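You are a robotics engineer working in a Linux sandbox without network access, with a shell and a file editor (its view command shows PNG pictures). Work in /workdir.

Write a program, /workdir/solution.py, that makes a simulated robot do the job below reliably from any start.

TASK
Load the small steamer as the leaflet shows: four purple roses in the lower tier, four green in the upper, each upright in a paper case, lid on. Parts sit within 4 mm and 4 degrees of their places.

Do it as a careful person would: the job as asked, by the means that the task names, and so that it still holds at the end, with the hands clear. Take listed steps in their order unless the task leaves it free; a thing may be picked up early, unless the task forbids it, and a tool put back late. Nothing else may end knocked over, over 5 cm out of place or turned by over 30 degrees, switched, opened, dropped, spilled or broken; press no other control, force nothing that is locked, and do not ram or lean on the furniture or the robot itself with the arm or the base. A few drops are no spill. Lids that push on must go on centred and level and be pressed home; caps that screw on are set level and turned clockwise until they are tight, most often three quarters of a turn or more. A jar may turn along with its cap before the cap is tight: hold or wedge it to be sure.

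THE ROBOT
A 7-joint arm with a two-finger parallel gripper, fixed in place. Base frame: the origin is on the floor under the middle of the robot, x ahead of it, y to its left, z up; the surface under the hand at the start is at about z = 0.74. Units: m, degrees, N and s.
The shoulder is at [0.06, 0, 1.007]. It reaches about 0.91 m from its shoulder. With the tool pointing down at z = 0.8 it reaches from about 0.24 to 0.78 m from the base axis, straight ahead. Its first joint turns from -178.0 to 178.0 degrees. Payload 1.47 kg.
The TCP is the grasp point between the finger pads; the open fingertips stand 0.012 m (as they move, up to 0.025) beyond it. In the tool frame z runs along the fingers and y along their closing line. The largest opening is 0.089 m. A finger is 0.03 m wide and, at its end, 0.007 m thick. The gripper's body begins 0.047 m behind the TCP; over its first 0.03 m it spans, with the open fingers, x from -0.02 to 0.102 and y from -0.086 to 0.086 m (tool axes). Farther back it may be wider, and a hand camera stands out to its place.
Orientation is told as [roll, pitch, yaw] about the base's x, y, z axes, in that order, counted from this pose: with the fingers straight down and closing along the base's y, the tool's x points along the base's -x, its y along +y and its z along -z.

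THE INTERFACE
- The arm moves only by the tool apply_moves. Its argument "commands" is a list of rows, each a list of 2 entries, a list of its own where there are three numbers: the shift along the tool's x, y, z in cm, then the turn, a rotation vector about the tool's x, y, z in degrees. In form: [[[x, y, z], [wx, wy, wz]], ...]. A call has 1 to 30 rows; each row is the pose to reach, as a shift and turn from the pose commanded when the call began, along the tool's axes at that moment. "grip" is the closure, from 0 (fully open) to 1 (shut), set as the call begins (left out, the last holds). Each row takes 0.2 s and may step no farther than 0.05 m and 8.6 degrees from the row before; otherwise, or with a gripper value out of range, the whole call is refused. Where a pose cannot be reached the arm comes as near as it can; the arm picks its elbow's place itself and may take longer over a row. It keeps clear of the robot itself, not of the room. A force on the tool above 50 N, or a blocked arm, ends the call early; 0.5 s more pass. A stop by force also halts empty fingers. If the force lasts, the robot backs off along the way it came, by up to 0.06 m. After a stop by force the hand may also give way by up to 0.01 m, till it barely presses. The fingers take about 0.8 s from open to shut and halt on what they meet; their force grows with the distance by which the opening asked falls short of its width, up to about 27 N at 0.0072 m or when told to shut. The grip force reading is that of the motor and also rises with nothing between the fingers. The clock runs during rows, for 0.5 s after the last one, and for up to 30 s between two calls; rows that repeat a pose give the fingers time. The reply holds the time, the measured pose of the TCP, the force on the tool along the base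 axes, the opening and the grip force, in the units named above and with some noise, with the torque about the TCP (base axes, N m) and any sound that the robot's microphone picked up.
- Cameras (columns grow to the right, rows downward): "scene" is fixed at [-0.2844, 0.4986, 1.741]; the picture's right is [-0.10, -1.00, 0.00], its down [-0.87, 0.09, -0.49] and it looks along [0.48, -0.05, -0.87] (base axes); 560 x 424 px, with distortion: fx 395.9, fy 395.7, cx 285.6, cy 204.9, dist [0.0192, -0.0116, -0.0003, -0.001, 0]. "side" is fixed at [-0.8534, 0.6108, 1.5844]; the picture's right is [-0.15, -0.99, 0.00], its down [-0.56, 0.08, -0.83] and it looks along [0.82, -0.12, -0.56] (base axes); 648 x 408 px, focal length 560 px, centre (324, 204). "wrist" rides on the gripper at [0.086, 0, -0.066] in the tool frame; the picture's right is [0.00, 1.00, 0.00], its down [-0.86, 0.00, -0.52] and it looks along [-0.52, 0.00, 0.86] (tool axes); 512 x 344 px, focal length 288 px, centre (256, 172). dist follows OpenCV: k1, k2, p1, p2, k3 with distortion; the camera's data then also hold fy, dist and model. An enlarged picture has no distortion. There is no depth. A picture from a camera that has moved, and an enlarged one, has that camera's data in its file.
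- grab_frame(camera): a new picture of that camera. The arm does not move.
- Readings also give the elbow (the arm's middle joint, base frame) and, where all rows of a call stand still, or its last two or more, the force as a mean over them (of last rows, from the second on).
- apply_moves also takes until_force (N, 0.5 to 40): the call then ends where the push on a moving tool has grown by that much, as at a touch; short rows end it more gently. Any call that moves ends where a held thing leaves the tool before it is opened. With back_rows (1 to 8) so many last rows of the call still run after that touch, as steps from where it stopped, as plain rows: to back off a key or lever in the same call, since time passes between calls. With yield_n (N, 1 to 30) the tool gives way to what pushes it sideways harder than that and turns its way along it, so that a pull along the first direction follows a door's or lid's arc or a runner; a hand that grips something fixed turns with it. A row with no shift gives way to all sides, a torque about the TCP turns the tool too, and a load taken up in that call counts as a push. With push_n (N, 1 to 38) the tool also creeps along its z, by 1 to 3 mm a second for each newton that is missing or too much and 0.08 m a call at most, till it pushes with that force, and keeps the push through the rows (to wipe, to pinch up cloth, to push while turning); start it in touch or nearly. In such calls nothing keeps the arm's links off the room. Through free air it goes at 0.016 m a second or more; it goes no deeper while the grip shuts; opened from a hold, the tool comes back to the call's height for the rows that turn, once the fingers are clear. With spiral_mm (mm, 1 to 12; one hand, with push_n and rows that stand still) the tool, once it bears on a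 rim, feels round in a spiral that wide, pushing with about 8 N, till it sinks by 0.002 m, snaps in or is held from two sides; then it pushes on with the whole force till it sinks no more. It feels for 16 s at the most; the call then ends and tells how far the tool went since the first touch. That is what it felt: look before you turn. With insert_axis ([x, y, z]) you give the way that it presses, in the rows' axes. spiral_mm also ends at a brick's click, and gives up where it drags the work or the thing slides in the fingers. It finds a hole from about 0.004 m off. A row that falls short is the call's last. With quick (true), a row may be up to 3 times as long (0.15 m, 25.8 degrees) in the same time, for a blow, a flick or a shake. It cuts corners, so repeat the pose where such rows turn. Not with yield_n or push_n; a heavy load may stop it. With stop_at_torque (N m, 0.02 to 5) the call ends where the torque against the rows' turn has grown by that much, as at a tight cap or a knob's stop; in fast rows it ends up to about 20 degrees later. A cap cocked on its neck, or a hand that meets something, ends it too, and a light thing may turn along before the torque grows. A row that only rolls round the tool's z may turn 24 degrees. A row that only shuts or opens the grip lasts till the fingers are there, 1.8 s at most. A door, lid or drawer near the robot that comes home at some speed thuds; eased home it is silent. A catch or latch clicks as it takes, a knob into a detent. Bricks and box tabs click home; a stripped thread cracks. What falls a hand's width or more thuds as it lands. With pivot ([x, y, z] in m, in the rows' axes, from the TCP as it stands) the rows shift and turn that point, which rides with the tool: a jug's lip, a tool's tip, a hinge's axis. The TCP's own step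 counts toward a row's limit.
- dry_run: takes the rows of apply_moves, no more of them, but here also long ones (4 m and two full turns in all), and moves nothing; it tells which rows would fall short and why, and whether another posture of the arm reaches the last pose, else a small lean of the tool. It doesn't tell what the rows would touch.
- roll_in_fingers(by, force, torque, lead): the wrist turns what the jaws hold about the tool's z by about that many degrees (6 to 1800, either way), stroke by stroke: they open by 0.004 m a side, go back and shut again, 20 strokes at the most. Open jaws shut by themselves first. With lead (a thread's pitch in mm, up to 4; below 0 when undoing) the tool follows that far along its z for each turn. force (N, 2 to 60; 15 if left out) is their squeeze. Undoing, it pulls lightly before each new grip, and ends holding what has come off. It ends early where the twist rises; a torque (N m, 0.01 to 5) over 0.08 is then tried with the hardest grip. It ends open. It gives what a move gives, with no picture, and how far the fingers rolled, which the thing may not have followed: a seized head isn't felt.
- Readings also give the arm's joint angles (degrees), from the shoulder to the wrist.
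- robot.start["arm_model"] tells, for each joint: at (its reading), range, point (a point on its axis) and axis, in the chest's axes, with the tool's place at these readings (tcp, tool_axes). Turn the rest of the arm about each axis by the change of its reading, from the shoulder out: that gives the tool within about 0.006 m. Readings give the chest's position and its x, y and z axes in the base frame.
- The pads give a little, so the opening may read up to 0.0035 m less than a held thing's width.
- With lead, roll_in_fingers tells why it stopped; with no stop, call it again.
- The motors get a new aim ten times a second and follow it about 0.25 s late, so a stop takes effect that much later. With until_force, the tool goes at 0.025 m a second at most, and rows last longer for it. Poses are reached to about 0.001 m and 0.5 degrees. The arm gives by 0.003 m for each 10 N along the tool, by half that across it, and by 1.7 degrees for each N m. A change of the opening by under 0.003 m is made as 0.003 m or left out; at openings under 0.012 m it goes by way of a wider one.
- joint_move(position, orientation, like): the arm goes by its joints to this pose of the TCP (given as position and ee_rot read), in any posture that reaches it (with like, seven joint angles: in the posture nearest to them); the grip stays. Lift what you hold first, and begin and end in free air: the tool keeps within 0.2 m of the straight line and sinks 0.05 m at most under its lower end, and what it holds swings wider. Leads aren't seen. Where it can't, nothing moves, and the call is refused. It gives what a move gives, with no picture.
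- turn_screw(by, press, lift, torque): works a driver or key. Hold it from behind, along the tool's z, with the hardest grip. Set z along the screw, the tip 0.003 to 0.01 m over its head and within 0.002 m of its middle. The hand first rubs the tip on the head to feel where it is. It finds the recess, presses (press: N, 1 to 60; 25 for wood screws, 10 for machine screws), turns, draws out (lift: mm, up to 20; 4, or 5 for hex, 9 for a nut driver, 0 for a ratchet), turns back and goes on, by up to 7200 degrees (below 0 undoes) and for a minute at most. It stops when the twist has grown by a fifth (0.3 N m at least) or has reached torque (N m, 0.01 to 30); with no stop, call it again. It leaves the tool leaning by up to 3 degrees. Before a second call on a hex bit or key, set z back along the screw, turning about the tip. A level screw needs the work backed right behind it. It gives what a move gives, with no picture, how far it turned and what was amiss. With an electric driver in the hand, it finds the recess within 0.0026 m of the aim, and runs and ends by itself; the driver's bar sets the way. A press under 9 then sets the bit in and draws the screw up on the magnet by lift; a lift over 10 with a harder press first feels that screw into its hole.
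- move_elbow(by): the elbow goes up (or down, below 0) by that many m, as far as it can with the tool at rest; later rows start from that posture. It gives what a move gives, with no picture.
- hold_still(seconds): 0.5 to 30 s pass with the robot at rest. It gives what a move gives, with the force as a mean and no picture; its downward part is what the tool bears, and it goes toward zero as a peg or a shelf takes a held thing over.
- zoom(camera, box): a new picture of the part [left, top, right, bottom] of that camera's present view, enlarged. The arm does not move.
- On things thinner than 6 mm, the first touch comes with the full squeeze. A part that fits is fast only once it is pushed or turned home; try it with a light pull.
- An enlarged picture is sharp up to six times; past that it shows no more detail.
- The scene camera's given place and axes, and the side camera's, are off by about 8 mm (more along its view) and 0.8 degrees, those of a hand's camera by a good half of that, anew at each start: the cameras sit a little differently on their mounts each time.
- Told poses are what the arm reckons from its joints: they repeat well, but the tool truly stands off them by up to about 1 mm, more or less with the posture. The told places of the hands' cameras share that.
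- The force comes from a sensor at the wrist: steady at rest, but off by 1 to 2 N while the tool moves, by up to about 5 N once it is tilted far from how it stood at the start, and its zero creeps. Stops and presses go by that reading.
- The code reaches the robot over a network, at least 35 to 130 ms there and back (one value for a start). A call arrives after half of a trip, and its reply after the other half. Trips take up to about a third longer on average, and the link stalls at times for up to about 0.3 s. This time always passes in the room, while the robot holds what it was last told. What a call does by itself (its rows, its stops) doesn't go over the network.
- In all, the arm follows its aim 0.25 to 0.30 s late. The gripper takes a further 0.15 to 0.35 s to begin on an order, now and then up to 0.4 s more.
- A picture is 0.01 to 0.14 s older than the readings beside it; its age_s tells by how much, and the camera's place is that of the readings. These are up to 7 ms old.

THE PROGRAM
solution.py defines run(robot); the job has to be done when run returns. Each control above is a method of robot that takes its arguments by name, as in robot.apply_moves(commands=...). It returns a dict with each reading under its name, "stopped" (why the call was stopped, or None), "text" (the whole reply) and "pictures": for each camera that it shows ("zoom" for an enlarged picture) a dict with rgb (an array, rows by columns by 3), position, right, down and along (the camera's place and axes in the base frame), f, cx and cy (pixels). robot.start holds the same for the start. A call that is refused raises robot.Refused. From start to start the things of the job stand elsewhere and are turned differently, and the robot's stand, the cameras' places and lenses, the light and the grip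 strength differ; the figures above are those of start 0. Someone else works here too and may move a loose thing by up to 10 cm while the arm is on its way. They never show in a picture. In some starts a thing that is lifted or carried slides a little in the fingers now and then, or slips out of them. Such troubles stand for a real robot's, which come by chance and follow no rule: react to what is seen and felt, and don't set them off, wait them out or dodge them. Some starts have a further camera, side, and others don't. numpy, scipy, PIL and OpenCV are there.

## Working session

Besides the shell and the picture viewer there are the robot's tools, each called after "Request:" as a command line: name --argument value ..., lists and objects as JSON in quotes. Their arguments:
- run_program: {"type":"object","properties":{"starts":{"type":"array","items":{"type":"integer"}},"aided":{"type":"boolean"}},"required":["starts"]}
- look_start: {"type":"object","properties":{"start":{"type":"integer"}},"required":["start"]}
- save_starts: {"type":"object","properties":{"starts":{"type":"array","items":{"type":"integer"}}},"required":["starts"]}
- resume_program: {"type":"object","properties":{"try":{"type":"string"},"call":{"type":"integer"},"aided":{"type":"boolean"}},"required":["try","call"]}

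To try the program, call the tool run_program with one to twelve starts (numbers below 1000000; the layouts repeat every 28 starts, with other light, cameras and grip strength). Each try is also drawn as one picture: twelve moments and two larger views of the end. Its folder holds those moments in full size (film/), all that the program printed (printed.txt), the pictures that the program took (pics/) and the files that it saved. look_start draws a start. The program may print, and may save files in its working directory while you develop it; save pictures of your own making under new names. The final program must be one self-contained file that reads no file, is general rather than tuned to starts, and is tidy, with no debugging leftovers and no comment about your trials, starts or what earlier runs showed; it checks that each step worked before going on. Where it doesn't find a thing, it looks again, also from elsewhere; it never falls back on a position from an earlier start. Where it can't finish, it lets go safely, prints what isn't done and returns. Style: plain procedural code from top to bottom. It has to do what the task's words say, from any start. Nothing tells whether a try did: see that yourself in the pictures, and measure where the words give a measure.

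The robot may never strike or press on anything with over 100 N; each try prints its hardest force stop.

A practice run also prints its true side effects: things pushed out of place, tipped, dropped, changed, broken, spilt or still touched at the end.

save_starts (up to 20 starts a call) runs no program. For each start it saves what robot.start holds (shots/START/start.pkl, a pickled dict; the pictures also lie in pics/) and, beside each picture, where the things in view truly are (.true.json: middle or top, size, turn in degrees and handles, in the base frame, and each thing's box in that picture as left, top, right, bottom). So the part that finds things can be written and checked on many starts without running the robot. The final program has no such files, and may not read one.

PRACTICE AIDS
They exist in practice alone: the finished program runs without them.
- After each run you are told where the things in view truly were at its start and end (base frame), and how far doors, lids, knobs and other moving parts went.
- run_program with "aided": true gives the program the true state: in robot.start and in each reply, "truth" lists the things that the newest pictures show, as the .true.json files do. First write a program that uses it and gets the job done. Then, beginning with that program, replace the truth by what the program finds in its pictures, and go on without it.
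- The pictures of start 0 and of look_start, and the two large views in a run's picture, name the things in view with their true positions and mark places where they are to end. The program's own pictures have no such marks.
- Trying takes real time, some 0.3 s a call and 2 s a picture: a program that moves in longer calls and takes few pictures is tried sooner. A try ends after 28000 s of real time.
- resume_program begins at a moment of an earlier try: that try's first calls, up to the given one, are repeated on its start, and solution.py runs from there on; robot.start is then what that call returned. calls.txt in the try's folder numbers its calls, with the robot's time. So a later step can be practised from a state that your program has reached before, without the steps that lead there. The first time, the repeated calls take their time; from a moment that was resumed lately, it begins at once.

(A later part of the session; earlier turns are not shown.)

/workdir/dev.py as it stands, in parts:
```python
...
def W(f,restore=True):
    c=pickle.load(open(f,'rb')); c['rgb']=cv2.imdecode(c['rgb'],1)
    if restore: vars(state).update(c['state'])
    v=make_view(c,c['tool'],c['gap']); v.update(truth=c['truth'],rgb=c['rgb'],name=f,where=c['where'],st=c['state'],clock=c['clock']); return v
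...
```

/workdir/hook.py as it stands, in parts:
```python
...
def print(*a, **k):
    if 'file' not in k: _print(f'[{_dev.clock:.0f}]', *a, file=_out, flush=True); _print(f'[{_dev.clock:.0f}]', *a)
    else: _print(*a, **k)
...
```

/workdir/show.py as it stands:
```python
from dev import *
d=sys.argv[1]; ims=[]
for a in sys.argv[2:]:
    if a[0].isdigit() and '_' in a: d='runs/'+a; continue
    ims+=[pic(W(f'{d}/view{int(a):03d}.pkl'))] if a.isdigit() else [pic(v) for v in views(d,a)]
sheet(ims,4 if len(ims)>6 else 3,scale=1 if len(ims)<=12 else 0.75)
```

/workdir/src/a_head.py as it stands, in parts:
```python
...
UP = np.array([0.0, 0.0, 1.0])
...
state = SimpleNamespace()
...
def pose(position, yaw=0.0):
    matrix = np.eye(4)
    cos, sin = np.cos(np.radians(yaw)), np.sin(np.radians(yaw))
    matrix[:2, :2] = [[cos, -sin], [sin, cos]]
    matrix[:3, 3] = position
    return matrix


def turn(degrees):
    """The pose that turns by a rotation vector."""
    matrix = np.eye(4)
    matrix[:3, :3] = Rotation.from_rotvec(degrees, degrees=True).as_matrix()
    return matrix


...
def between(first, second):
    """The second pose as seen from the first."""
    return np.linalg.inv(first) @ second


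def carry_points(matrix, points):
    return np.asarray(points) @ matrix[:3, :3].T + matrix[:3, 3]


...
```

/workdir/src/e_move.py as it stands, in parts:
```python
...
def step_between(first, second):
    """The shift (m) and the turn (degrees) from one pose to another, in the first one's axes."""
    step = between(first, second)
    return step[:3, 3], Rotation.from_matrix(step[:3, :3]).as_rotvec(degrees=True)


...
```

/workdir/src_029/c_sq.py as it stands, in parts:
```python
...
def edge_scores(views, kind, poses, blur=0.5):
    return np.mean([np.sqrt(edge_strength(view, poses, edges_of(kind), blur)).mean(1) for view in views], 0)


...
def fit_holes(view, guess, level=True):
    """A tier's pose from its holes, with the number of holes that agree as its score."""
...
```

```bash
cd /workdir && L(){ awk -v a=$2 -v b=$3 '{t=$1; gsub(/[\[\]]/,"",t); if (t+0>=a && t+0<=b) print}' $1/log.txt | cut -c1-230; }; L runs/038_start66 490 600; echo; L runs/038_start74 510 600
```

```text
[490] fill/do_next_chore/bring/set_round/release/release/rise/move 7 p [-2. -6.] [516. 911.] err [ 0.1  0.1 -0.1] 0.0 gap 0.0479 0.1 F [0.8, -0.2, 0.2] q [ 10   6 -12 122   0  42   6]  
[492] fill/inspect/inspect/look_at/travel/move 6 p [ 2. -0.] [536. 928.] err [-0.4 -0.2 -0.4] 0.2 gap 0.0888 0.1 F [0.8, 0.2, 0.2] q [ 11   3  -9 129   1  27  -1]  
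[492] VIEW 61 fill/inspect/inspect/look_at
[497] fill/do_next_chore/bring/take_round/travel/move 16 p [-42.  -0.] [432. 898.] err [ 1.5 -0.9  0.1] 0.1 gap 0.0535 0.1 F [1.0, 0.1, 0.0] q [-12  -2 -30 131  -2  51   1]  
[501] fill/do_next_chore/bring/take_round/travel/move 7 p [-43.   0.] [430. 817.] err [ 0.2 -0.2 -0.8] 0.4 gap 0.0535 0.0 F [0.7, -0.1, 0.2] q [-13   8 -30 136   7  37  -5]  
[501] VIEW 62 fill/do_next_chore/bring/take_round
[504] fill/do_next_chore/bring/take_round/grasp/lower/move 6 p [-42.  -0.] [431. 776.] err [ 0.3  0.2 -0.1] 0.1 gap 0.0535 0.1 F [0.8, 0.4, -0.1] q [-12  15 -30 137  14  31 -10]  
[505] fill/do_next_chore/bring/take_round/grasp/lower/move 3 p [-43.   0.] [430. 773.] err [-0.3 -0.2  0. ] 0.1 gap 0.0535 0.2 F [0.7, 0.1, 0.0] q [-12  16 -29 137  15  30 -11]  
[506] fill/do_next_chore/bring/take_round/grasp/close_on/set_gap 1 p [-43.   0.] [430. 773.] err [-0.1  0.2  0.2] 0.4 gap 0.0403 1.4 F [0.6, 0.4, 0.3] q [-12  15 -29 137  15  30 -11]  
[512] fill/do_next_chore/bring/take_round/move 7 p [-43.   0.] [430. 803.] err [-0.2  0.1 -0.2] 0.0 gap 0.0399 0.5 F [0.7, 0.0, -0.5] q [-10  10 -32 137   9  34  -7]  
[512] VIEW 63 fill/do_next_chore/bring/take_round
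[515] fill/do_next_chore/bring/set_round/travel/rise/move 12 p [-43.   0.] [431. 920.] err [ 0.4 -0.6  0.2] 0.2 gap 0.0399 0.7 F [0.8, 0.2, -0.4] q [ -9  -5 -33 130  -4  54   3]  
[520] fill/do_next_chore/bring/set_round/travel/move 23 p [ 7. -0.] [517. 919.] err [-0.4  1.4  0.1] 0.0 gap 0.0399 1.5 F [0.9, -0.2, -0.3] q [ 14  12  -8 111   2  58  -1]  
[520] VIEW 64 fill/do_next_chore/bring/set_round
[522] fill/do_next_chore/bring/set_round/settle/move 6 p [6. 0.] [516. 902.] err [-0.4 -0.6  0.5] 0.1 gap 0.0399 0.7 F [0.8, 0.2, -0.3] q [ 14  13  -8 112   2  55  -2]  
[525] fill/do_next_chore/bring/set_round/lower/move 9 p [6. 0.] [517. 848.] err [ 0.5 -0.1 -0.9] 0.1 gap 0.0399 1.2 F [0.9, 0.3, -0.1] q [ 13  17  -7 115   3  47  -2]  
[527] fill/do_next_chore/bring/set_round/lower/move 3 p [6. 0.] [516. 846.] err [-0.4 -0.5  0. ] 0.1 gap 0.0399 0.9 F [1.0, 0.2, -0.4] q [ 13  18  -7 116   3  47  -2]  
[528] fill/do_next_chore/bring/set_round/release/release/set_gap 1 p [6. 0.] [516. 847.] err [-0.1 -0.1  0.2] 0.5 gap 0.0475 0.1 F [0.7, 0.2, 0.0] q [ 13  17  -7 116   3  46  -2]  
[530] fill/do_next_chore/bring/set_round/release/release/rise/move 7 p [ 7. -0.] [517. 910.] err [0.8 0.8 0.5] 0.3 gap 0.0475 0.1 F [0.8, 0.3, 0.1] q [ 13  12  -7 112   2  56  -1]  
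[532] fill/inspect/inspect/look_at/travel/move 6 p [2. 0.] [536. 929.] err [-0.8 -0.4  0.2] 0.4 gap 0.0888 0.1 F [0.9, 0.3, -0.2] q [ 11   2  -9 129   1  27  -1]  
[532] VIEW 65 fill/inspect/inspect/look_at
[534] cover/inspect/inspect/look_at/travel/move 2 p [ 2. -0.] [537. 929.] err [0.4 0.2 0.2] 0.1 gap 0.0888 0.1 F [0.9, 0.3, 0.0] q [ 12   3  -9 129   1  27   0]  
[534] VIEW 66 cover/inspect/inspect/look_at
[538] cover/stack_on/measure/look_at/travel/move 16 p [ 34. -46.] [706. 942.] err [ 0.8  0.  -0. ] 0.5 gap 0.0888 0.0 F [1.0, 0.4, 0.1] q [ 46  37  -9  76 -18  52  60]  
[538] VIEW 67 cover/stack_on/measure/look_at
[542] cover/stack_on/measure/look_at/travel/move 20 p [31. 46.] [706. 942.] err [ 0.  -0.1 -0.3] 0.3 gap 0.0888 0.0 F [0.8, 0.4, 0.1] q [  7  40  29  76   1  52 -51]  
[542] VIEW 68 cover/stack_on/measure/look_at
[545] cover/stack_on/take_square/travel/move 8 p [37. 45.] [659. 898.] err [-0.5 -0.4  0.3] 0.2 gap 0.0396 0.1 F [1.0, 0.4, -0.1] q [ 25  44  20  68 -15  71 -38]  
[547] cover/stack_on/take_square/travel/move 5 p [37. 45.] [660. 862.] err [ 0.1 -0.6 -0.4] 0.2 gap 0.0396 0.1 F [0.7, 0.3, -0.2] q [ 25  45  20  71 -15  66 -38]  
[547] VIEW 69 cover/stack_on/take_square
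[548] cover/stack_on/take_square/grasp/settle/move 2 p [37. 45.] [660. 862.] err [-0.   0.1  0.1] 0.3 gap 0.0396 0.1 F [0.8, 0.4, 0.4] q [ 25  45  20  71 -15  66 -37]  
[551] cover/stack_on/take_square/grasp/lower/move 6 p [37. 45.] [660. 810.] err [ 0.5  0.2 -0.2] 0.2 gap 0.0396 0.0 F [0.8, 0.3, 0.2] q [ 25  49  19  74 -16  60 -37]  
[553] cover/stack_on/take_square/grasp/lower/move 3 p [37. 45.] [659. 807.] err [-0.  -0.7  0.2] 0.2 gap 0.0396 0.1 F [0.8, 0.3, 0.1] q [ 25  49  19  74 -16  60 -37]  
[554] cover/stack_on/take_square/grasp/close_on/set_gap 1 p [37. 45.] [659. 807.] err [-0.1  0.1  0. ] 0.3 gap 0.0026 25.2 F [0.7, 0.1, 0.2] q [ 25  49  19  74 -16  60 -36]  
[558] cover/stack_on/take_square/move 7 p [37. 45.] [659. 837.] err [-0.1  0.7 -0.6] 0.4 gap 0.0033 25.6 F [0.8, 0.2, -3.1] q [ 25  47  20  72 -16  64 -37]  
[561] cover/stack_on/seat_square/travel/rise/move 12 p [38. 45.] [659. 955.] err [-1.   0.7  0.3] 0.3 gap 0.0053 26.6 F [0.6, 0.4, -3.2] q [ 26  43  20  60 -14  80 -38]  
[565] cover/stack_on/seat_square/travel/move 18 p [ 20. -21.] [652. 957.] err [1.2 1.5 2.7] 1.2 gap 0.0056 27.1 F [2.9, 3.6, -1.1] q [18 38  4 66 -3 76 23]  
[569] cover/stack_on/seat_square/travel/move 18 p [  2. -89.] [639. 954.] err [-1.2 -1.3  0. ] 0.4 gap 0.0059 27.0 F [5.1, 2.2, -0.9] q [ 11  36 -13  70   8  75  85]  
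[571] cover/stack_on/seat_square/travel/move 4 p [  2. -89.] [640. 948.] err [-0.4 -0.1  0.2] 0.2 gap 0.0056 26.8 F [5.8, 1.2, -0.3] q [ 11  36 -13  70   8  74  85]  
[571] VIEW 70 cover/stack_on/seat_square/measure_in_hand
[573] cover/stack_on/seat_square/settle/move 5 p [  2. -89.] [641. 935.] err [ 0.4 -0.6  0.8] 0.2 gap 0.0053 27.0 F [4.8, 1.1, -1.1] q [ 11  37 -13  71   8  73  84]  
[574] cover/stack_on/seat_square/settle/move 3 p [  2. -89.] [640. 933.] err [-0.3 -0.2 -1.1] 0.2 gap 0.005 27.3 F [4.9, 0.8, -1.0] q [ 11  37 -13  72   8  72  84]  
[575] cover/stack_on/seat_square/settle/move 3 p [  2. -89.] [640. 933.] err [-0.5 -0.3 -0.7] 0.2 gap 0.005 26.7 F [3.7, 0.6, -1.7] q [ 11  36 -13  72   8  72  84]  
[577] cover/stack_on/seat_square/lower/move 5 p [  2. -88.] [641. 922.] err [0.1 1.  1.5] 0.4 gap 0.0043 26.4 F [5.2, 1.3, -1.4] q [ 11  37 -13  74   8  70  84]  
[578] cover/stack_on/seat_square/lower/move 4 p [  2. -89.] [641. 916.] err [ 0.6 -0.4 -0.8] 0.3 gap 0.0043 26.3 F [4.3, 1.0, -1.4] q [ 11  37 -13  74   8  70  84]  
[580] cover/stack_on/seat_square/release/release/set_gap 1 p [  2. -89.] [641. 916.] err [0.1 0.4 0.1] 0.2 gap 0.0399 0.1 F [0.9, 0.4, 0.0] q [ 11  38 -13  74   8  70  84]  
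[585] cover/stack_on/measure_on_steamer/measure_on_steamer/look_at/travel/move 20 p [ 2. -1.] [522. 988.] err [-1.2  0.7  0.4] 1.2 gap 0.0888 0.0 F [0.9, 0.2, -0.1] q [ 14  -7 -11 132  -3  28   3]  
[585] VIEW 71 cover/stack_on/measure_on_steamer/measure_on_steamer/look_at
[585] Setback: the tier is not on the steamer
[587] recover/look_again/look_at/travel/move 7 p [2. 0.] [ 517. 1059.] err [-0.2 -0.7 -0.1] 0.0 gap 0.0888 0.1 F [0.6, 0.3, -0.1] q [ 13 -14 -10 128  -5  34   3]  
[587] VIEW 72 recover/look_again/look_at
[590] cover/locate/search/travel/move 5 p [2. 0.] [ 530. 1080.] err [ 0.2  0.2 -0.2] 0.1 gap 0.0888 0.0 F [0.7, 0.4, -0.1] q [ 13 -12 -11 123  -4  38   3]  
[590] VIEW 73 cover/locate/search
[595] cover/locate/search/travel/move 10 p [22.  0.] [ 530. 1080.] err [-0.2  0.4  0.1] 0.3 gap 0.0888 0.0 F [1.1, 0.4, -0.1] q [ 23 -12  -1 124   0  37   0]  
[595] VIEW 74 cover/locate/search
[599] cover/locate/search/travel/move 10 p [42. -0.] [ 531. 1080.] err [0.3 0.4 0.3] 0.2 gap 0.0888 0.0 F [0.8, -0.1, 0.0] q [ 32 -12   9 123   3  38  -2]  
[599] VIEW 75 cover/locate/search

[516] fill/inspect/inspect/look_at/travel/move 30 p [42.  0.] [616. 927.] err [ 0.9 -0.3  0. ] 0.4 gap 0.0884 0.0 F [-0.3, -0.1, 0.3] q [ 57  16 -15 114   8  26  -5]  
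[516] VIEW 57 fill/inspect/inspect/look_at
[523] fill/do_next_chore/shift_case/travel/move 30 p [ 45. 138.] [605. 902.] err [-0.6 -0.1  0.2] 0.3 gap 0.0625 0.0 F [-0.1, -0.1, 0.4] q [  36   41    9   69    4   82 -141]  
[523] VIEW 58 fill/do_next_chore/shift_case
[527] fill/do_next_chore/shift_case/grasp/lower/move 7 p [ 45. 139.] [604. 837.] err [-0.2 -0.5 -0.3] 0.4 gap 0.0625 0.1 F [-0.2, -0.1, 0.6] q [  35   44   10   74    3   74 -142]  
[528] fill/do_next_chore/shift_case/grasp/lower/move 3 p [ 45. 138.] [605. 834.] err [0.1 0.5 0.2] 0.3 gap 0.0625 0.0 F [-0.2, -0.1, 0.4] q [  36   44   10   74    3   74 -142]  
[529] fill/do_next_chore/shift_case/grasp/close_on/set_gap 1 p [ 46. 138.] [605. 835.] err [-0.1  0.1  0.5] 0.5 gap 0.0532 8.3 F [-0.4, 0.0, 1.4] q [  36   44   10   74    3   73 -142]  
[532] fill/do_next_chore/shift_case/settle/move 3 p [ 45. 139.] [605. 838.] err [ 0.5 -0.2 -0.4] 0.3 gap 0.0532 9.1 F [-0.1, 0.1, -0.2] q [  35   44   10   74    3   74 -142]  
[533] fill/do_next_chore/shift_case/lower/move 2 p [ 45. 139.] [605. 837.] err [-0.1  0.1 -0.2] 0.5 gap 0.0532 8.0 F [-0.2, 0.0, -0.2] q [  36   45   10   73    2   75 -142]  
[534] fill/do_next_chore/shift_case/lower/move 3 p [ 45. 138.] [605. 835.] err [0.1 0.1 0.7] 0.3 gap 0.0532 8.2 F [0.0, 0.0, 0.8] q [  35   44   10   74    3   74 -142]  
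[536] fill/do_next_chore/shift_case/release/release/set_gap 1 p [ 45. 138.] [605. 834.] err [-0.4 -0.4 -0.5] 0.4 gap 0.0583 0.0 F [-0.2, 0.0, 0.3] q [  35   44   10   75    3   73 -142]  
[538] fill/do_next_chore/shift_case/release/release/rise/move 7 p [ 45. 139.] [605. 910.] err [ 0.3 -0.2 -0.3] 0.0 gap 0.0583 0.1 F [-0.2, -0.1, 0.3] q [  35   41   11   68    2   83 -140]  
[544] fill/inspect/inspect/look_at/travel/move 30 p [42.  0.] [616. 927.] err [0.  0.1 0.1] 0.4 gap 0.0884 0.0 F [-0.3, 0.0, 0.2] q [ 56  16 -14 114   9  26  -6]  
[544] VIEW 59 fill/inspect/inspect/look_at
[546] cover/inspect/inspect/look_at/travel/move 2 p [42. -0.] [616. 927.] err [-0.2  0.1  0. ] 0.3 gap 0.0884 0.1 F [-0.3, 0.0, 0.3] q [ 56  16 -14 114   8  26  -6]  
[546] VIEW 60 cover/inspect/inspect/look_at
[549] cover/stack_on/measure/look_at/travel/move 15 p [ 73. -46.] [721. 941.] err [ 0.8  0.5 -1.4] 0.2 gap 0.0884 0.0 F [-0.3, 0.0, 0.2] q [ 91  42 -21  70  -7  54  54]  
[549] VIEW 61 cover/stack_on/measure/look_at
[554] cover/stack_on/measure/look_at/travel/move 20 p [70. 46.] [720. 943.] err [-0.7 -0.   0.2] 0.3 gap 0.0884 0.0 F [-0.4, 0.0, 0.4] q [ 54  42  17  69   9  55 -55]  
[554] VIEW 62 cover/stack_on/measure/look_at
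[557] cover/stack_on/take_square/travel/move 8 p [74. 63.] [661. 898.] err [ 0.6 -0.1  0.2] 0.5 gap 0.04 0.1 F [-0.2, -0.1, 0.3] q [ 66  43  13  68  -9  70 -58]  
[559] cover/stack_on/take_square/travel/move 5 p [74. 64.] [661. 862.] err [-0.2  0.3 -0.5] 0.2 gap 0.04 0.0 F [-0.1, -0.1, 0.2] q [ 66  44  13  71 -10  65 -58]  
[559] VIEW 63 cover/stack_on/take_square
[562] cover/stack_on/take_square/grasp/lower/move 6 p [74. 63.] [660. 810.] err [-0.5 -0.4  0.5] 0.4 gap 0.04 0.1 F [-0.1, 0.0, 0.4] q [ 67  48  10  74  -8  59 -59]  
[563] cover/stack_on/take_square/grasp/lower/move 3 p [74. 64.] [661. 807.] err [ 0.2  0.1 -0.3] 0.4 gap 0.04 0.0 F [-0.2, 0.1, 0.5] q [ 68  48  10  73  -9  60 -59]  
[565] cover/stack_on/take_square/grasp/close_on/set_gap 1 p [74. 63.] [660. 806.] err [ 0.2 -0.2 -0.2] 0.2 gap 0.0033 25.1 F [0.0, -0.2, 0.5] q [ 68  48  10  73  -9  60 -59]  
[569] cover/stack_on/take_square/move 7 p [74. 64.] [660. 837.] err [-0.3 -0.3  0.1] 0.4 gap 0.0029 25.1 F [-0.2, 0.0, -3.2] q [ 68  46  10  72  -9  64 -59]  
[572] cover/stack_on/seat_square/travel/rise/move 12 p [74. 63.] [660. 955.] err [-0.7 -0.2 -0.3] 0.4 gap 0.0029 25.6 F [0.0, -0.1, -3.0] q [ 68  42  12  59  -8  80 -60]  
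[576] cover/stack_on/seat_square/travel/move 20 p [50. -2.] [640. 954.] err [ 0.4 -0.2  0.2] 0.2 gap 0.0029 25.1 F [-0.3, 0.1, -2.9] q [53 36 -5 70  3 75  0]  
[578] cover/stack_on/seat_square/travel/move 4 p [50. -2.] [640. 948.] err [-0.5  0.1 -0.3] 0.3 gap 0.0029 25.9 F [-0.1, -0.1, -2.8] q [53 36 -5 70  3 74  0]  
[578] VIEW 64 cover/stack_on/seat_square/measure_in_hand
[580] cover/stack_on/seat_square/settle/move 5 p [50. -2.] [639. 934.] err [-0.2 -0.7  0.1] 0.2 gap 0.0029 25.6 F [-0.2, 0.0, -2.9] q [53 36 -5 72  3 72  0]  
[581] cover/stack_on/seat_square/lower/move 5 p [50. -2.] [640. 920.] err [ 0.1  0.5 -0.3] 0.3 gap 0.0033 25.3 F [-0.4, -1.1, -3.4] q [55 37 -7 74  4 70  0]  
[582] cover/stack_on/seat_square/lower/move 3 p [50. -2.] [639. 918.] err [-0.5 -0.3  0.6] 0.3 gap 0.0033 25.6 F [-1.0, -0.1, -1.5] q [55 36 -7 74  4 69  0]  
[584] cover/stack_on/seat_square/release/release/set_gap 1 p [50. -2.] [640. 917.] err [ 0.6  0.3 -0.2] 0.0 gap 0.04 0.0 F [-0.2, 0.0, 0.4] q [55 36 -7 74  4 70  0]  
[586] cover/stack_on/measure_on_steamer/measure_on_steamer/look_at/travel/move 8 p [43. -0.] [609. 990.] err [-1.7  1.9  2.4] 0.8 gap 0.0889 0.7 F [-2.7, 4.2, 2.0] q [ 52   8 -10 114   4  29  -3]  
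[586] VIEW 65 cover/stack_on/measure_on_steamer/measure_on_steamer/look_at
[586] seated tier 37 [-3.4 -6.4 27.1] [19.19  0.52  1.89] from pan [ 3.1 -6.7]
[589] cover/stack_on/take_square/travel/move 9 p [47.  3.] [ 634. 1021.] err [ 1.7 -2.  -3. ] 0.6 gap 0.0396 0.1 F [-0.4, 0.1, 0.4] q [ 41  38  -3  55  20  91 -11]  
[589] VIEW 66 cover/stack_on/take_square
[589] Setback: the tier has moved
[592] recover/look_again/look_at/travel/move 9 p [42.  0.] [ 601. 1059.] err [-0.4  1.1  0.1] 0.3 gap 0.0889 0.1 F [-0.4, 0.1, 0.1] q [ 50   2  -8 112   1  35  -1]  
[592] VIEW 67 recover/look_again/look_at
[595] cover/locate/search/travel/move 7 p [42. -0.] [ 530. 1080.] err [ 0.5 -0.6  0.3] 0.5 gap 0.0889 0.1 F [-0.3, 0.2, 0.5] q [ 49 -12  -7 123  -3  38   3]  
[595] VIEW 68 cover/locate/search
[600] cover/locate/search/travel/move 10 p [22.  0.] [ 530. 1079.] err [ 0.1  0.2 -0.9] 0.5 gap 0.0889 0.0 F [-0.4, 0.0, 0.2] q [ 42 -12 -19 123  -6  38   4]  
[600] VIEW 69 cover/locate/search
```

```bash
cd /workdir && python show.py runs/038_start66 69 70 71 72 038_start74 63 64 65 66 67
```

```text
(no output)
```

View /workdir/v/t.png

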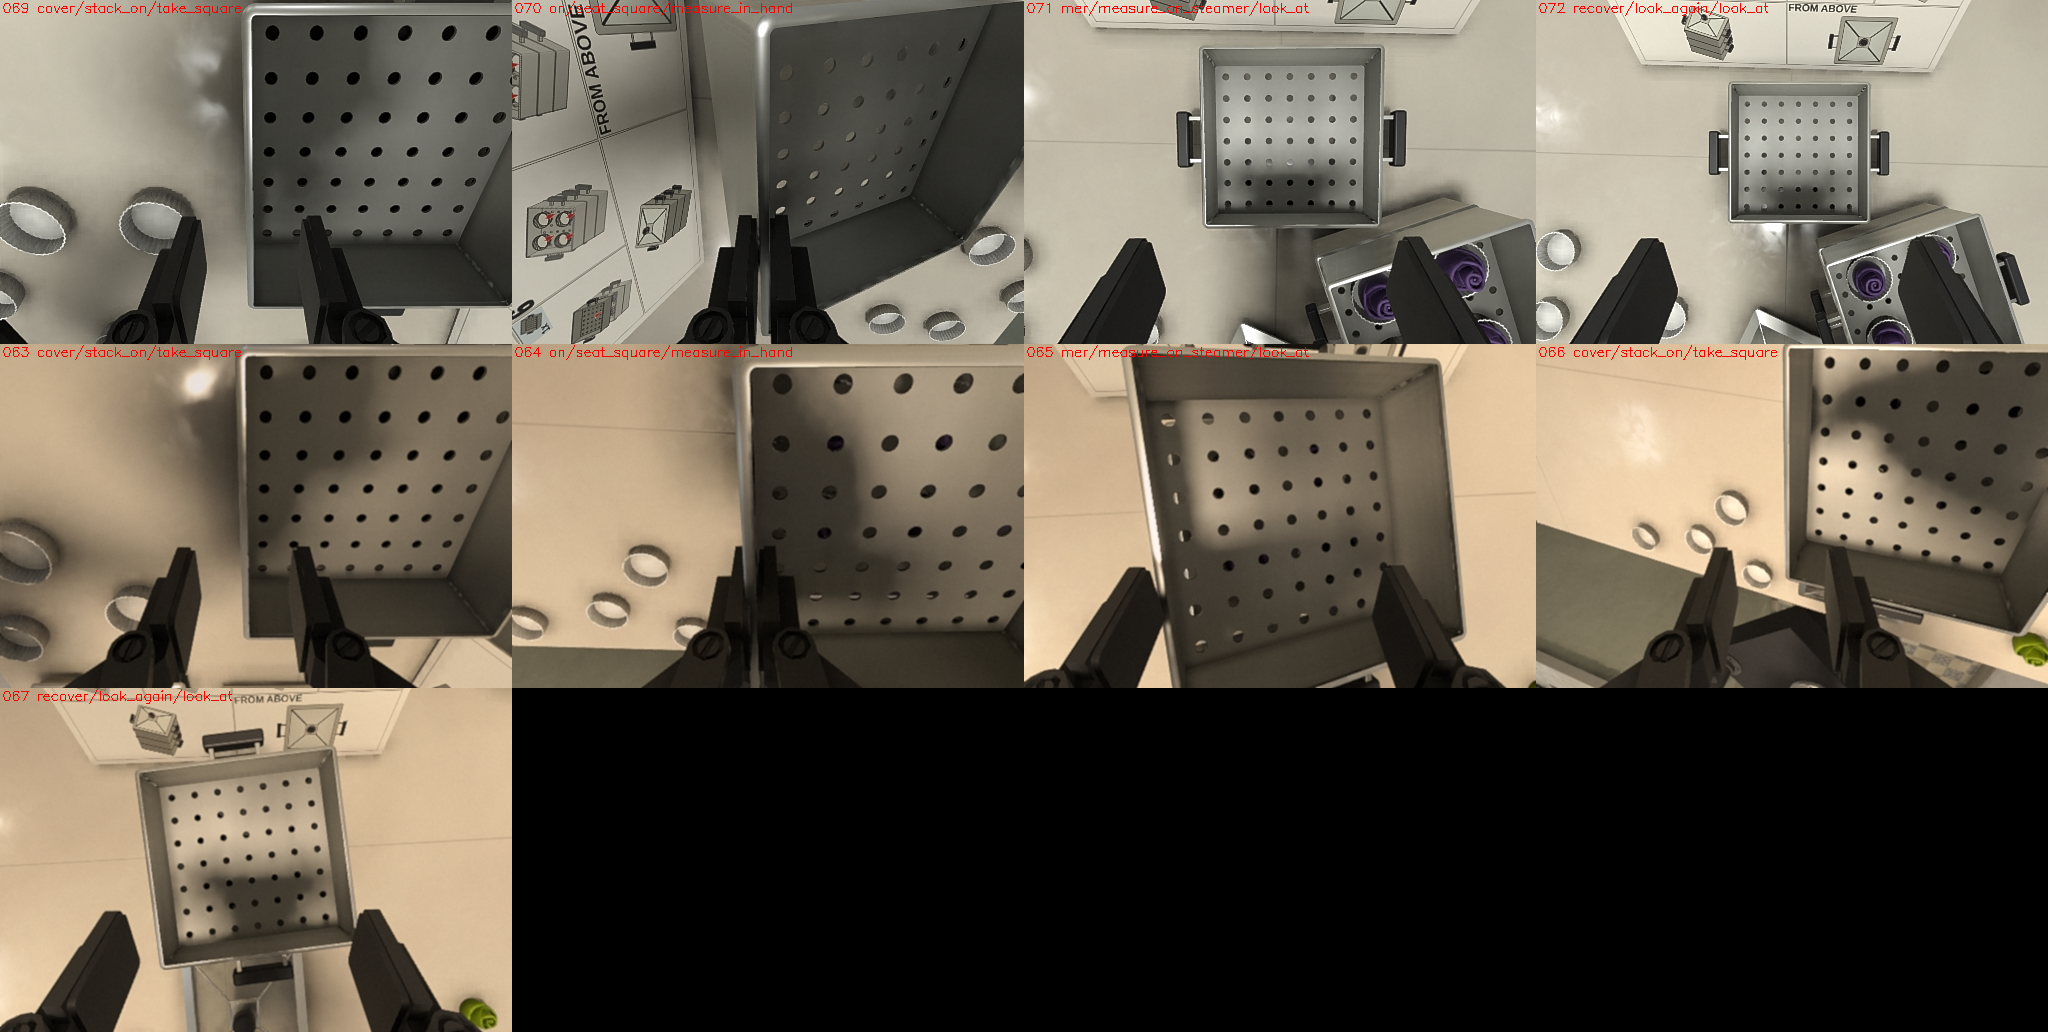

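```bash
cd /workdir && cat runs/030_start66/printed.txt; grep -n -i "left the tool\|thud" runs/030_start66/calls.txt | head; cat > t1.py <<'E'
from dev import *
v=W('runs/038_start66/view070.pkl')
exp=v['tool']@state.held['grasp']
grip=between(exp,v['tool'])
best=[]
for tilt in range(0,80,5):
  for d in (0,0.008,0.016,0.024,0.03):
    piv=np.array([0,np.sign(grip[1,3])*0.084,0.072])
    g=exp@pose(piv-UP*d)@turn([np.sign(grip[1,3])*tilt,0,0])@pose(-piv)
    s=fit_holes(v,g,level=False)
    best.append((s['score'],tilt,d,s['pose']))
best.sort(key=lambda b:-b[0])
for b in best[:8]:
    P=b[3]; print(b[:3], step_between(exp,P)[1], 'rim in tool',1000*carry_points(between(v['tool'],P),piv), edge_scores([v],'tier',[P]))
print('exp rim',1000*carry_points(between(v['tool'],exp),piv))
for t in v['truth']: 
    if 'tier' in t['name']: print(t)
E
python t1.py; grep -h "seat_square.*gap 0.00[4-9]" runs/0*/log.txt | cut -c1-150 | wc -l;  grep -l "seat_square.*gap 0.00[4-9]" runs/0*/log.txt; grep -h "Setback.*\(tier\|lid\) \(is not in\|has slid\)" runs/0*/printed.txt | wc -l;  grep "Setback.*\(tier\|lid\) \(is not in\|has slid\)" runs/0*/printed.txt
```

```text
Setback: the purple rose has slid in the fingers
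Setback: the purple rose has slid in the fingers
Setback: the purple rose is not in the hand
Setback: the tier is not in the hand
The steamer is loaded.
(14, 15, 0.024) [22.97 -8.12  1.58] rim in tool [-21.59  21.7   31.85] [0.06]
(14, 15, 0.03) [22.95 -8.12  1.58] rim in tool [-21.59  21.69  31.9 ] [0.06]
(14, 20, 0.024) [22.97 -8.12  1.58] rim in tool [-22.9   -0.4   22.58] [0.1]
(14, 25, 0.008) [22.97 -8.11  1.58] rim in tool [-22.89  -0.39  22.57] [0.1]
(14, 25, 0.016) [22.97 -8.12  1.57] rim in tool [-22.9   -0.39  22.56] [0.1]
(14, 30, 0.008) [22.97 -8.11  1.57] rim in tool [-22.88  -0.39  22.55] [0.1]
(14, 35, 0.008) [23.97 -6.58  1.59] rim in tool [-22.46 -20.93  12.42] [0.06]
(13, 25, 0.024) [22.94 -8.02  1.53] rim in tool [-22.74  -0.47  22.41] [0.09]
exp rim [ 0.   0.1 -5. ]
{'name': 'small steamer tier', 'centre': [0.637, 0.011, 0.864], 'size': [0.228, 0.17, 0.072], 'yaw': 93.0, 'tilt': 25, 'foot_top_z': [0.78, 0.948]}
{'name': 'small steamer tier', 'centre': [0.482, -0.128, 0.825], 'size': [0.228, 0.17, 0.072], 'yaw': -73.0, 'tilt': 0, 'foot_top_z': [0.789, 0.861]}
9
runs/038_start66/log.txt
7
runs/025_start25/printed.txt:[1001] Setback: the lid is not in the hand
runs/027_start28/printed.txt:[939] Setback: the lid is not in the hand
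runs/027_start29/printed.txt:[151] Setback: the tier is not in the hand
runs/027_start30/printed.txt:[90] Setback: the tier is not in the hand
runs/030_start66/printed.txt:Setback: the tier is not in the hand
runs/038_start71/printed.txt:[928] Setback: the lid is not in the hand
runs/038_start71/printed.txt:[962] Setback: the lid is not in the hand
```

```bash
cd /workdir && for r in 025_start25 027_start28 027_start29 027_start30 038_start71; do echo == $r; grep -B7 "Setback.*\(tier\|lid\) \(is not in\|has slid\)" runs/$r/log.txt | sed 's/err \[[^]]*\]//; s/q \[[^]]*\]//' | cut -c1-220; done
```

```text
== 025_start25
[993] cover/stack_on/take_square/travel/move 8 p [40.  5.] [426. 872.]  0.3 gap 0.0499 0.1 F [-0.1, -0.4, 0.1]   
[993] VIEW 116 cover/stack_on/take_square
[993] hover lid 0.33 0.127 [-0.15 -0.9   0.  ]
[996] cover/stack_on/take_square/grasp/lower/move 6 p [40.  5.] [426. 820.]  0.2 gap 0.0499 0.1 F [-0.2, -0.5, 0.0]   
[997] cover/stack_on/take_square/grasp/lower/move 3 p [40.  5.] [425. 817.]  0.3 gap 0.0499 0.1 F [-0.2, -0.8, 0.2]   
[999] cover/stack_on/take_square/grasp/set_gap 1 p [40.  5.] [425. 817.]  0.4 gap 0.0301 25.6 F [0.0, -1.3, 0.5]   
[1001] cover/stack_on/take_square/move 7 p [40.  5.] [426. 847.]  0.1 gap 0.0 21.0 F [-0.2, -0.5, -0.1]  stopped in row 7: the held thing left the tool; the commanded pose is now the measured one 
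[1001] Setback: the lid is not in the hand
== 027_start28
[928] VIEW 99 cover/stack_on/take_square
[928] hover lid 0.26 0.111 [0.24 0.35 0.  ]
[931] cover/stack_on/take_square/grasp/lower/move 6 p [54. 51.] [430. 820.]  0.2 gap 0.0497 0.1 F [-0.1, 0.5, -0.1]   
[932] cover/stack_on/take_square/grasp/lower/move 3 p [54. 51.] [431. 817.]  0.2 gap 0.0497 0.0 F [-0.1, 0.4, -0.3]   
[934] cover/stack_on/take_square/grasp/set_gap 1 p [54. 51.] [430. 817.]  0.1 gap 0.0295 28.6 F [0.0, 0.5, -0.2]   
[937] cover/stack_on/take_square/move 7 p [54. 51.] [431. 846.]  0.1 gap 0.0295 27.8 F [-0.3, 0.1, -2.9]   
[939] cover/stack_on/seat_square/travel/rise/move 15 p [54. 51.] [431. 945.]  0.3 gap 0.0 22.6 F [-0.5, 0.3, -0.1]  stopped in row 8: the held thing left the tool; the commanded pose is now the measured one 
[939] Setback: the lid is not in the hand
== 027_start29
[142] VIEW 27 stack_lower_tier/stack_on/take_square
[142] hover tier 38 0.052 [-1.15  0.24  0.  ]
[143] stack_lower_tier/stack_on/take_square/grasp/settle/move 2 p [25. 66.] [569. 862.]  0.4 gap 0.0396 0.0 F [0.0, 0.2, -0.1]   
[146] stack_lower_tier/stack_on/take_square/grasp/lower/move 6 p [24. 66.] [569. 810.]  0.4 gap 0.0396 0.1 F [0.1, 0.2, 0.0]   
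[147] stack_lower_tier/stack_on/take_square/grasp/lower/move 3 p [25. 66.] [569. 807.]  0.1 gap 0.0396 0.0 F [0.0, 0.2, 0.0]   
[148] stack_lower_tier/stack_on/take_square/grasp/set_gap 1 p [25. 66.] [569. 807.]  0.1 gap 0.0032 25.0 F [0.4, 0.6, 0.0]   
[151] stack_lower_tier/stack_on/take_square/move 7 p [25. 66.] [569. 837.]  0.1 gap 0.0 22.8 F [0.1, 0.0, -0.1]  stopped in row 7: the held thing left the tool; the commanded pose is now the measured one 
[151] Setback: the tier is not in the hand
== 027_start30
[79] hover tier 32 0.0 [-0.97  0.22  0.  ]
[80] stack_lower_tier/stack_on/take_square/grasp/settle/move 2 p [63. 74.] [618. 862.]  0.1 gap 0.0401 0.1 F [0.3, 0.2, -0.1]   
[81] stack_lower_tier/stack_on/take_square/grasp/settle/move 2 p [64. 73.] [618. 862.]  0.1 gap 0.0401 0.0 F [0.2, 0.0, 0.0]   
[84] stack_lower_tier/stack_on/take_square/grasp/lower/move 6 p [64. 73.] [618. 810.]  0.5 gap 0.0401 0.0 F [0.4, 0.2, -0.3]   
[85] stack_lower_tier/stack_on/take_square/grasp/lower/move 3 p [64. 73.] [618. 807.]  0.5 gap 0.0401 0.1 F [0.3, 0.0, 0.0]   
[86] stack_lower_tier/stack_on/take_square/grasp/set_gap 1 p [64. 73.] [618. 807.]  0.2 gap 0.0032 25.3 F [0.0, 0.4, 0.0]   
[90] stack_lower_tier/stack_on/take_square/move 7 p [64. 73.] [618. 837.]  0.3 gap 0.0 22.4 F [0.2, 0.1, -0.1]  stopped in row 7: the held thing left the tool; the commanded pose is now the measured one 
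[90] Setback: the tier is not in the hand
== 038_start71
[917] cover/stack_on/take_square/travel/move 8 p [41.  1.] [421. 872.]  0.2 gap 0.0504 0.1 F [-0.3, -0.3, 0.1]   
[917] VIEW 105 cover/stack_on/take_square
[920] cover/stack_on/take_square/grasp/lower/move 6 p [41.  0.] [422. 820.]  0.4 gap 0.0504 0.2 F [-0.2, -0.4, 0.3]   
[921] cover/stack_on/take_square/grasp/lower/move 3 p [41.  1.] [422. 817.]  0.4 gap 0.0504 0.1 F [-0.2, -0.3, 0.0]   
[922] cover/stack_on/take_square/grasp/close_on/set_gap 1 p [41.  1.] [422. 817.]  0.0 gap 0.03 28.3 F [-0.5, -1.2, 1.6]   
[926] cover/stack_on/take_square/move 7 p [41.  1.] [422. 847.]  0.1 gap 0.03 27.8 F [-0.2, -0.3, -2.7]   
[928] cover/stack_on/seat_square/travel/rise/move 15 p [41.  1.] [423. 954.]  0.1 gap 0.0 22.9 F [-0.1, -0.4, -0.2]  stopped in row 8: the held thing left the tool; the commanded pose is now the measured one 
[928] Setback: the lid is not in the hand
--
[949] cover/stack_on/take_square/travel/move 12 p [41. -0.] [431. 960.]  0.3 gap 0.05 0.1 F [-0.3, -0.4, -0.1]   
[953] cover/stack_on/take_square/travel/move 8 p [41. -1.] [430. 871.]  0.3 gap 0.05 0.0 F [-0.1, -0.5, 0.0]   
[953] VIEW 111 cover/stack_on/take_square
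[956] cover/stack_on/take_square/grasp/lower/move 6 p [41. -1.] [430. 820.]  0.4 gap 0.05 0.1 F [-0.3, -0.5, 0.1]   
[957] cover/stack_on/take_square/grasp/lower/move 3 p [41. -0.] [430. 817.]  0.4 gap 0.05 0.1 F [-0.2, -0.4, 0.1]   
[958] cover/stack_on/take_square/grasp/close_on/set_gap 1 p [41. -0.] [430. 817.]  0.0 gap 0.03 27.8 F [-0.4, -0.4, 0.2]   
[962] cover/stack_on/take_square/move 7 p [41. -0.] [431. 846.]  0.1 gap 0.0 20.2 F [-0.3, -0.7, 0.0]  stopped in row 6: the held thing left the tool; the commanded pose is now the measured one 
[962] Setback: the lid is not in the hand
```

```bash
cd /workdir && cat grips.py | head -40; python acc.py 'runs/038*'; for r in runs/038*; do echo $r $(grep -c Setback $r/printed.txt) $(grep Setback $r/printed.txt | sed 's/Setback: //' | head -8 | tr '\n' ';'); done
```

```text
import sys,re,glob
for d in sorted(sum((glob.glob(a) for a in sys.argv[1:]),[])):
    L=open(d+'/log.txt').read().split('\n'); print(d)
    for i,l in enumerate(L):
        if 'take_round/grasp/close_on/set_gap' in l:
            out=[]
            for m in L[i:i+16]:
                g=re.search(r'gap ([\d.]+) ([\d.]+) F',m)
                if 'release' in m: break
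                if g: out.append(f"{float(g[1])*1000:.1f}/{g[2]}"+('!' if 'left the' in m else ''))
                if m.startswith('hand'): out.append('h'+re.sub(r'\s+',' ',m[4:]))
                if 'Setback' in m: out.append(m.split('Setback:')[1][-22:]); break
            s=' '.join(out)
            if '!' in s or 'the' in s or float(out[0].split('/')[1].rstrip('!'))>(8.5 if out[0]>'45' else 3) or out[0]<'45': print(' ',l.split()[0],s[:170])
038_start62 2.0 2.0 | 038_start64 3.0 2.6 | 038_start66 2.7 | 038_start68 2.0 2.5 | 038_start70 2.1 2.3 | 038_start71 2.5 2.0 2.0 2.0 | 038_start72 2.9 1.9 | 038_start73 2.4 2.7 | 038_start74 1.8 | 038_start75 1.8 2.4 | 
tier meas-truth xy yaw, pan meas-truth, tier-pan [ 0.84  0.07  0.14  0.77 -0.14  0.93 -0.21] [0.39 0.76 0.34 0.36 0.71 0.48 0.64]
case 70 meas-truth, err xy, |tier|,|pan|,|measured|
 mean [ 0.87 -0.02 -0.52  0.16  1.05  1.3   0.94] std [0.43 0.84 0.72 0.76 0.53 0.53 0.49] 
 p90 [1.86 1.98 1.57] max [2.26 2.91 2.37]
rose 60 meas-truth, err xy, |tier|,|pan|,|measured|
 mean [ 1.17  0.12 -0.22 -0.08  1.02  1.32  1.01] std [0.58 0.79 0.87 0.74 0.57 0.67 0.47] 
 p90 [1.84 2.09 1.6 ] max [2.67 3.   2.23]
runs/038_start62 0
runs/038_start64 3 [332] the purple rose has slid in the fingers;[472] the purple rose has slid in the fingers;[814] the paper case has slid in the fingers;
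runs/038_start66 12 [585] the tier is not on the steamer;[790] no tier is to be seen;[969] no tier is to be seen;[1155] no tier is to be seen;[1323] no tier is to be seen;[1509] no tier is to be seen;[1709] no tier is to be seen;[1876] no tier is to be seen;
runs/038_start68 1 [389] the purple rose is not in the hand;
runs/038_start70 0
runs/038_start71 2 [928] the lid is not in the hand;[962] the lid is not in the hand;
runs/038_start72 2 [310] the purple rose has slid in the fingers;[358] the purple rose is not in the hand;
runs/038_start73 2 [159] the paper case is not in the hand;[1003] the green rose has slid in the fingers;
runs/038_start74 12 [589] the tier has moved;[764] no tier is to be seen;[927] no tier is to be seen;[1095] no tier is to be seen;[1243] no tier is to be seen;[1395] no tier is to be seen;[1549] no tier is to be seen;[1711] no tier is to be seen;
runs/038_start75 1 [135] the tier has moved;
```

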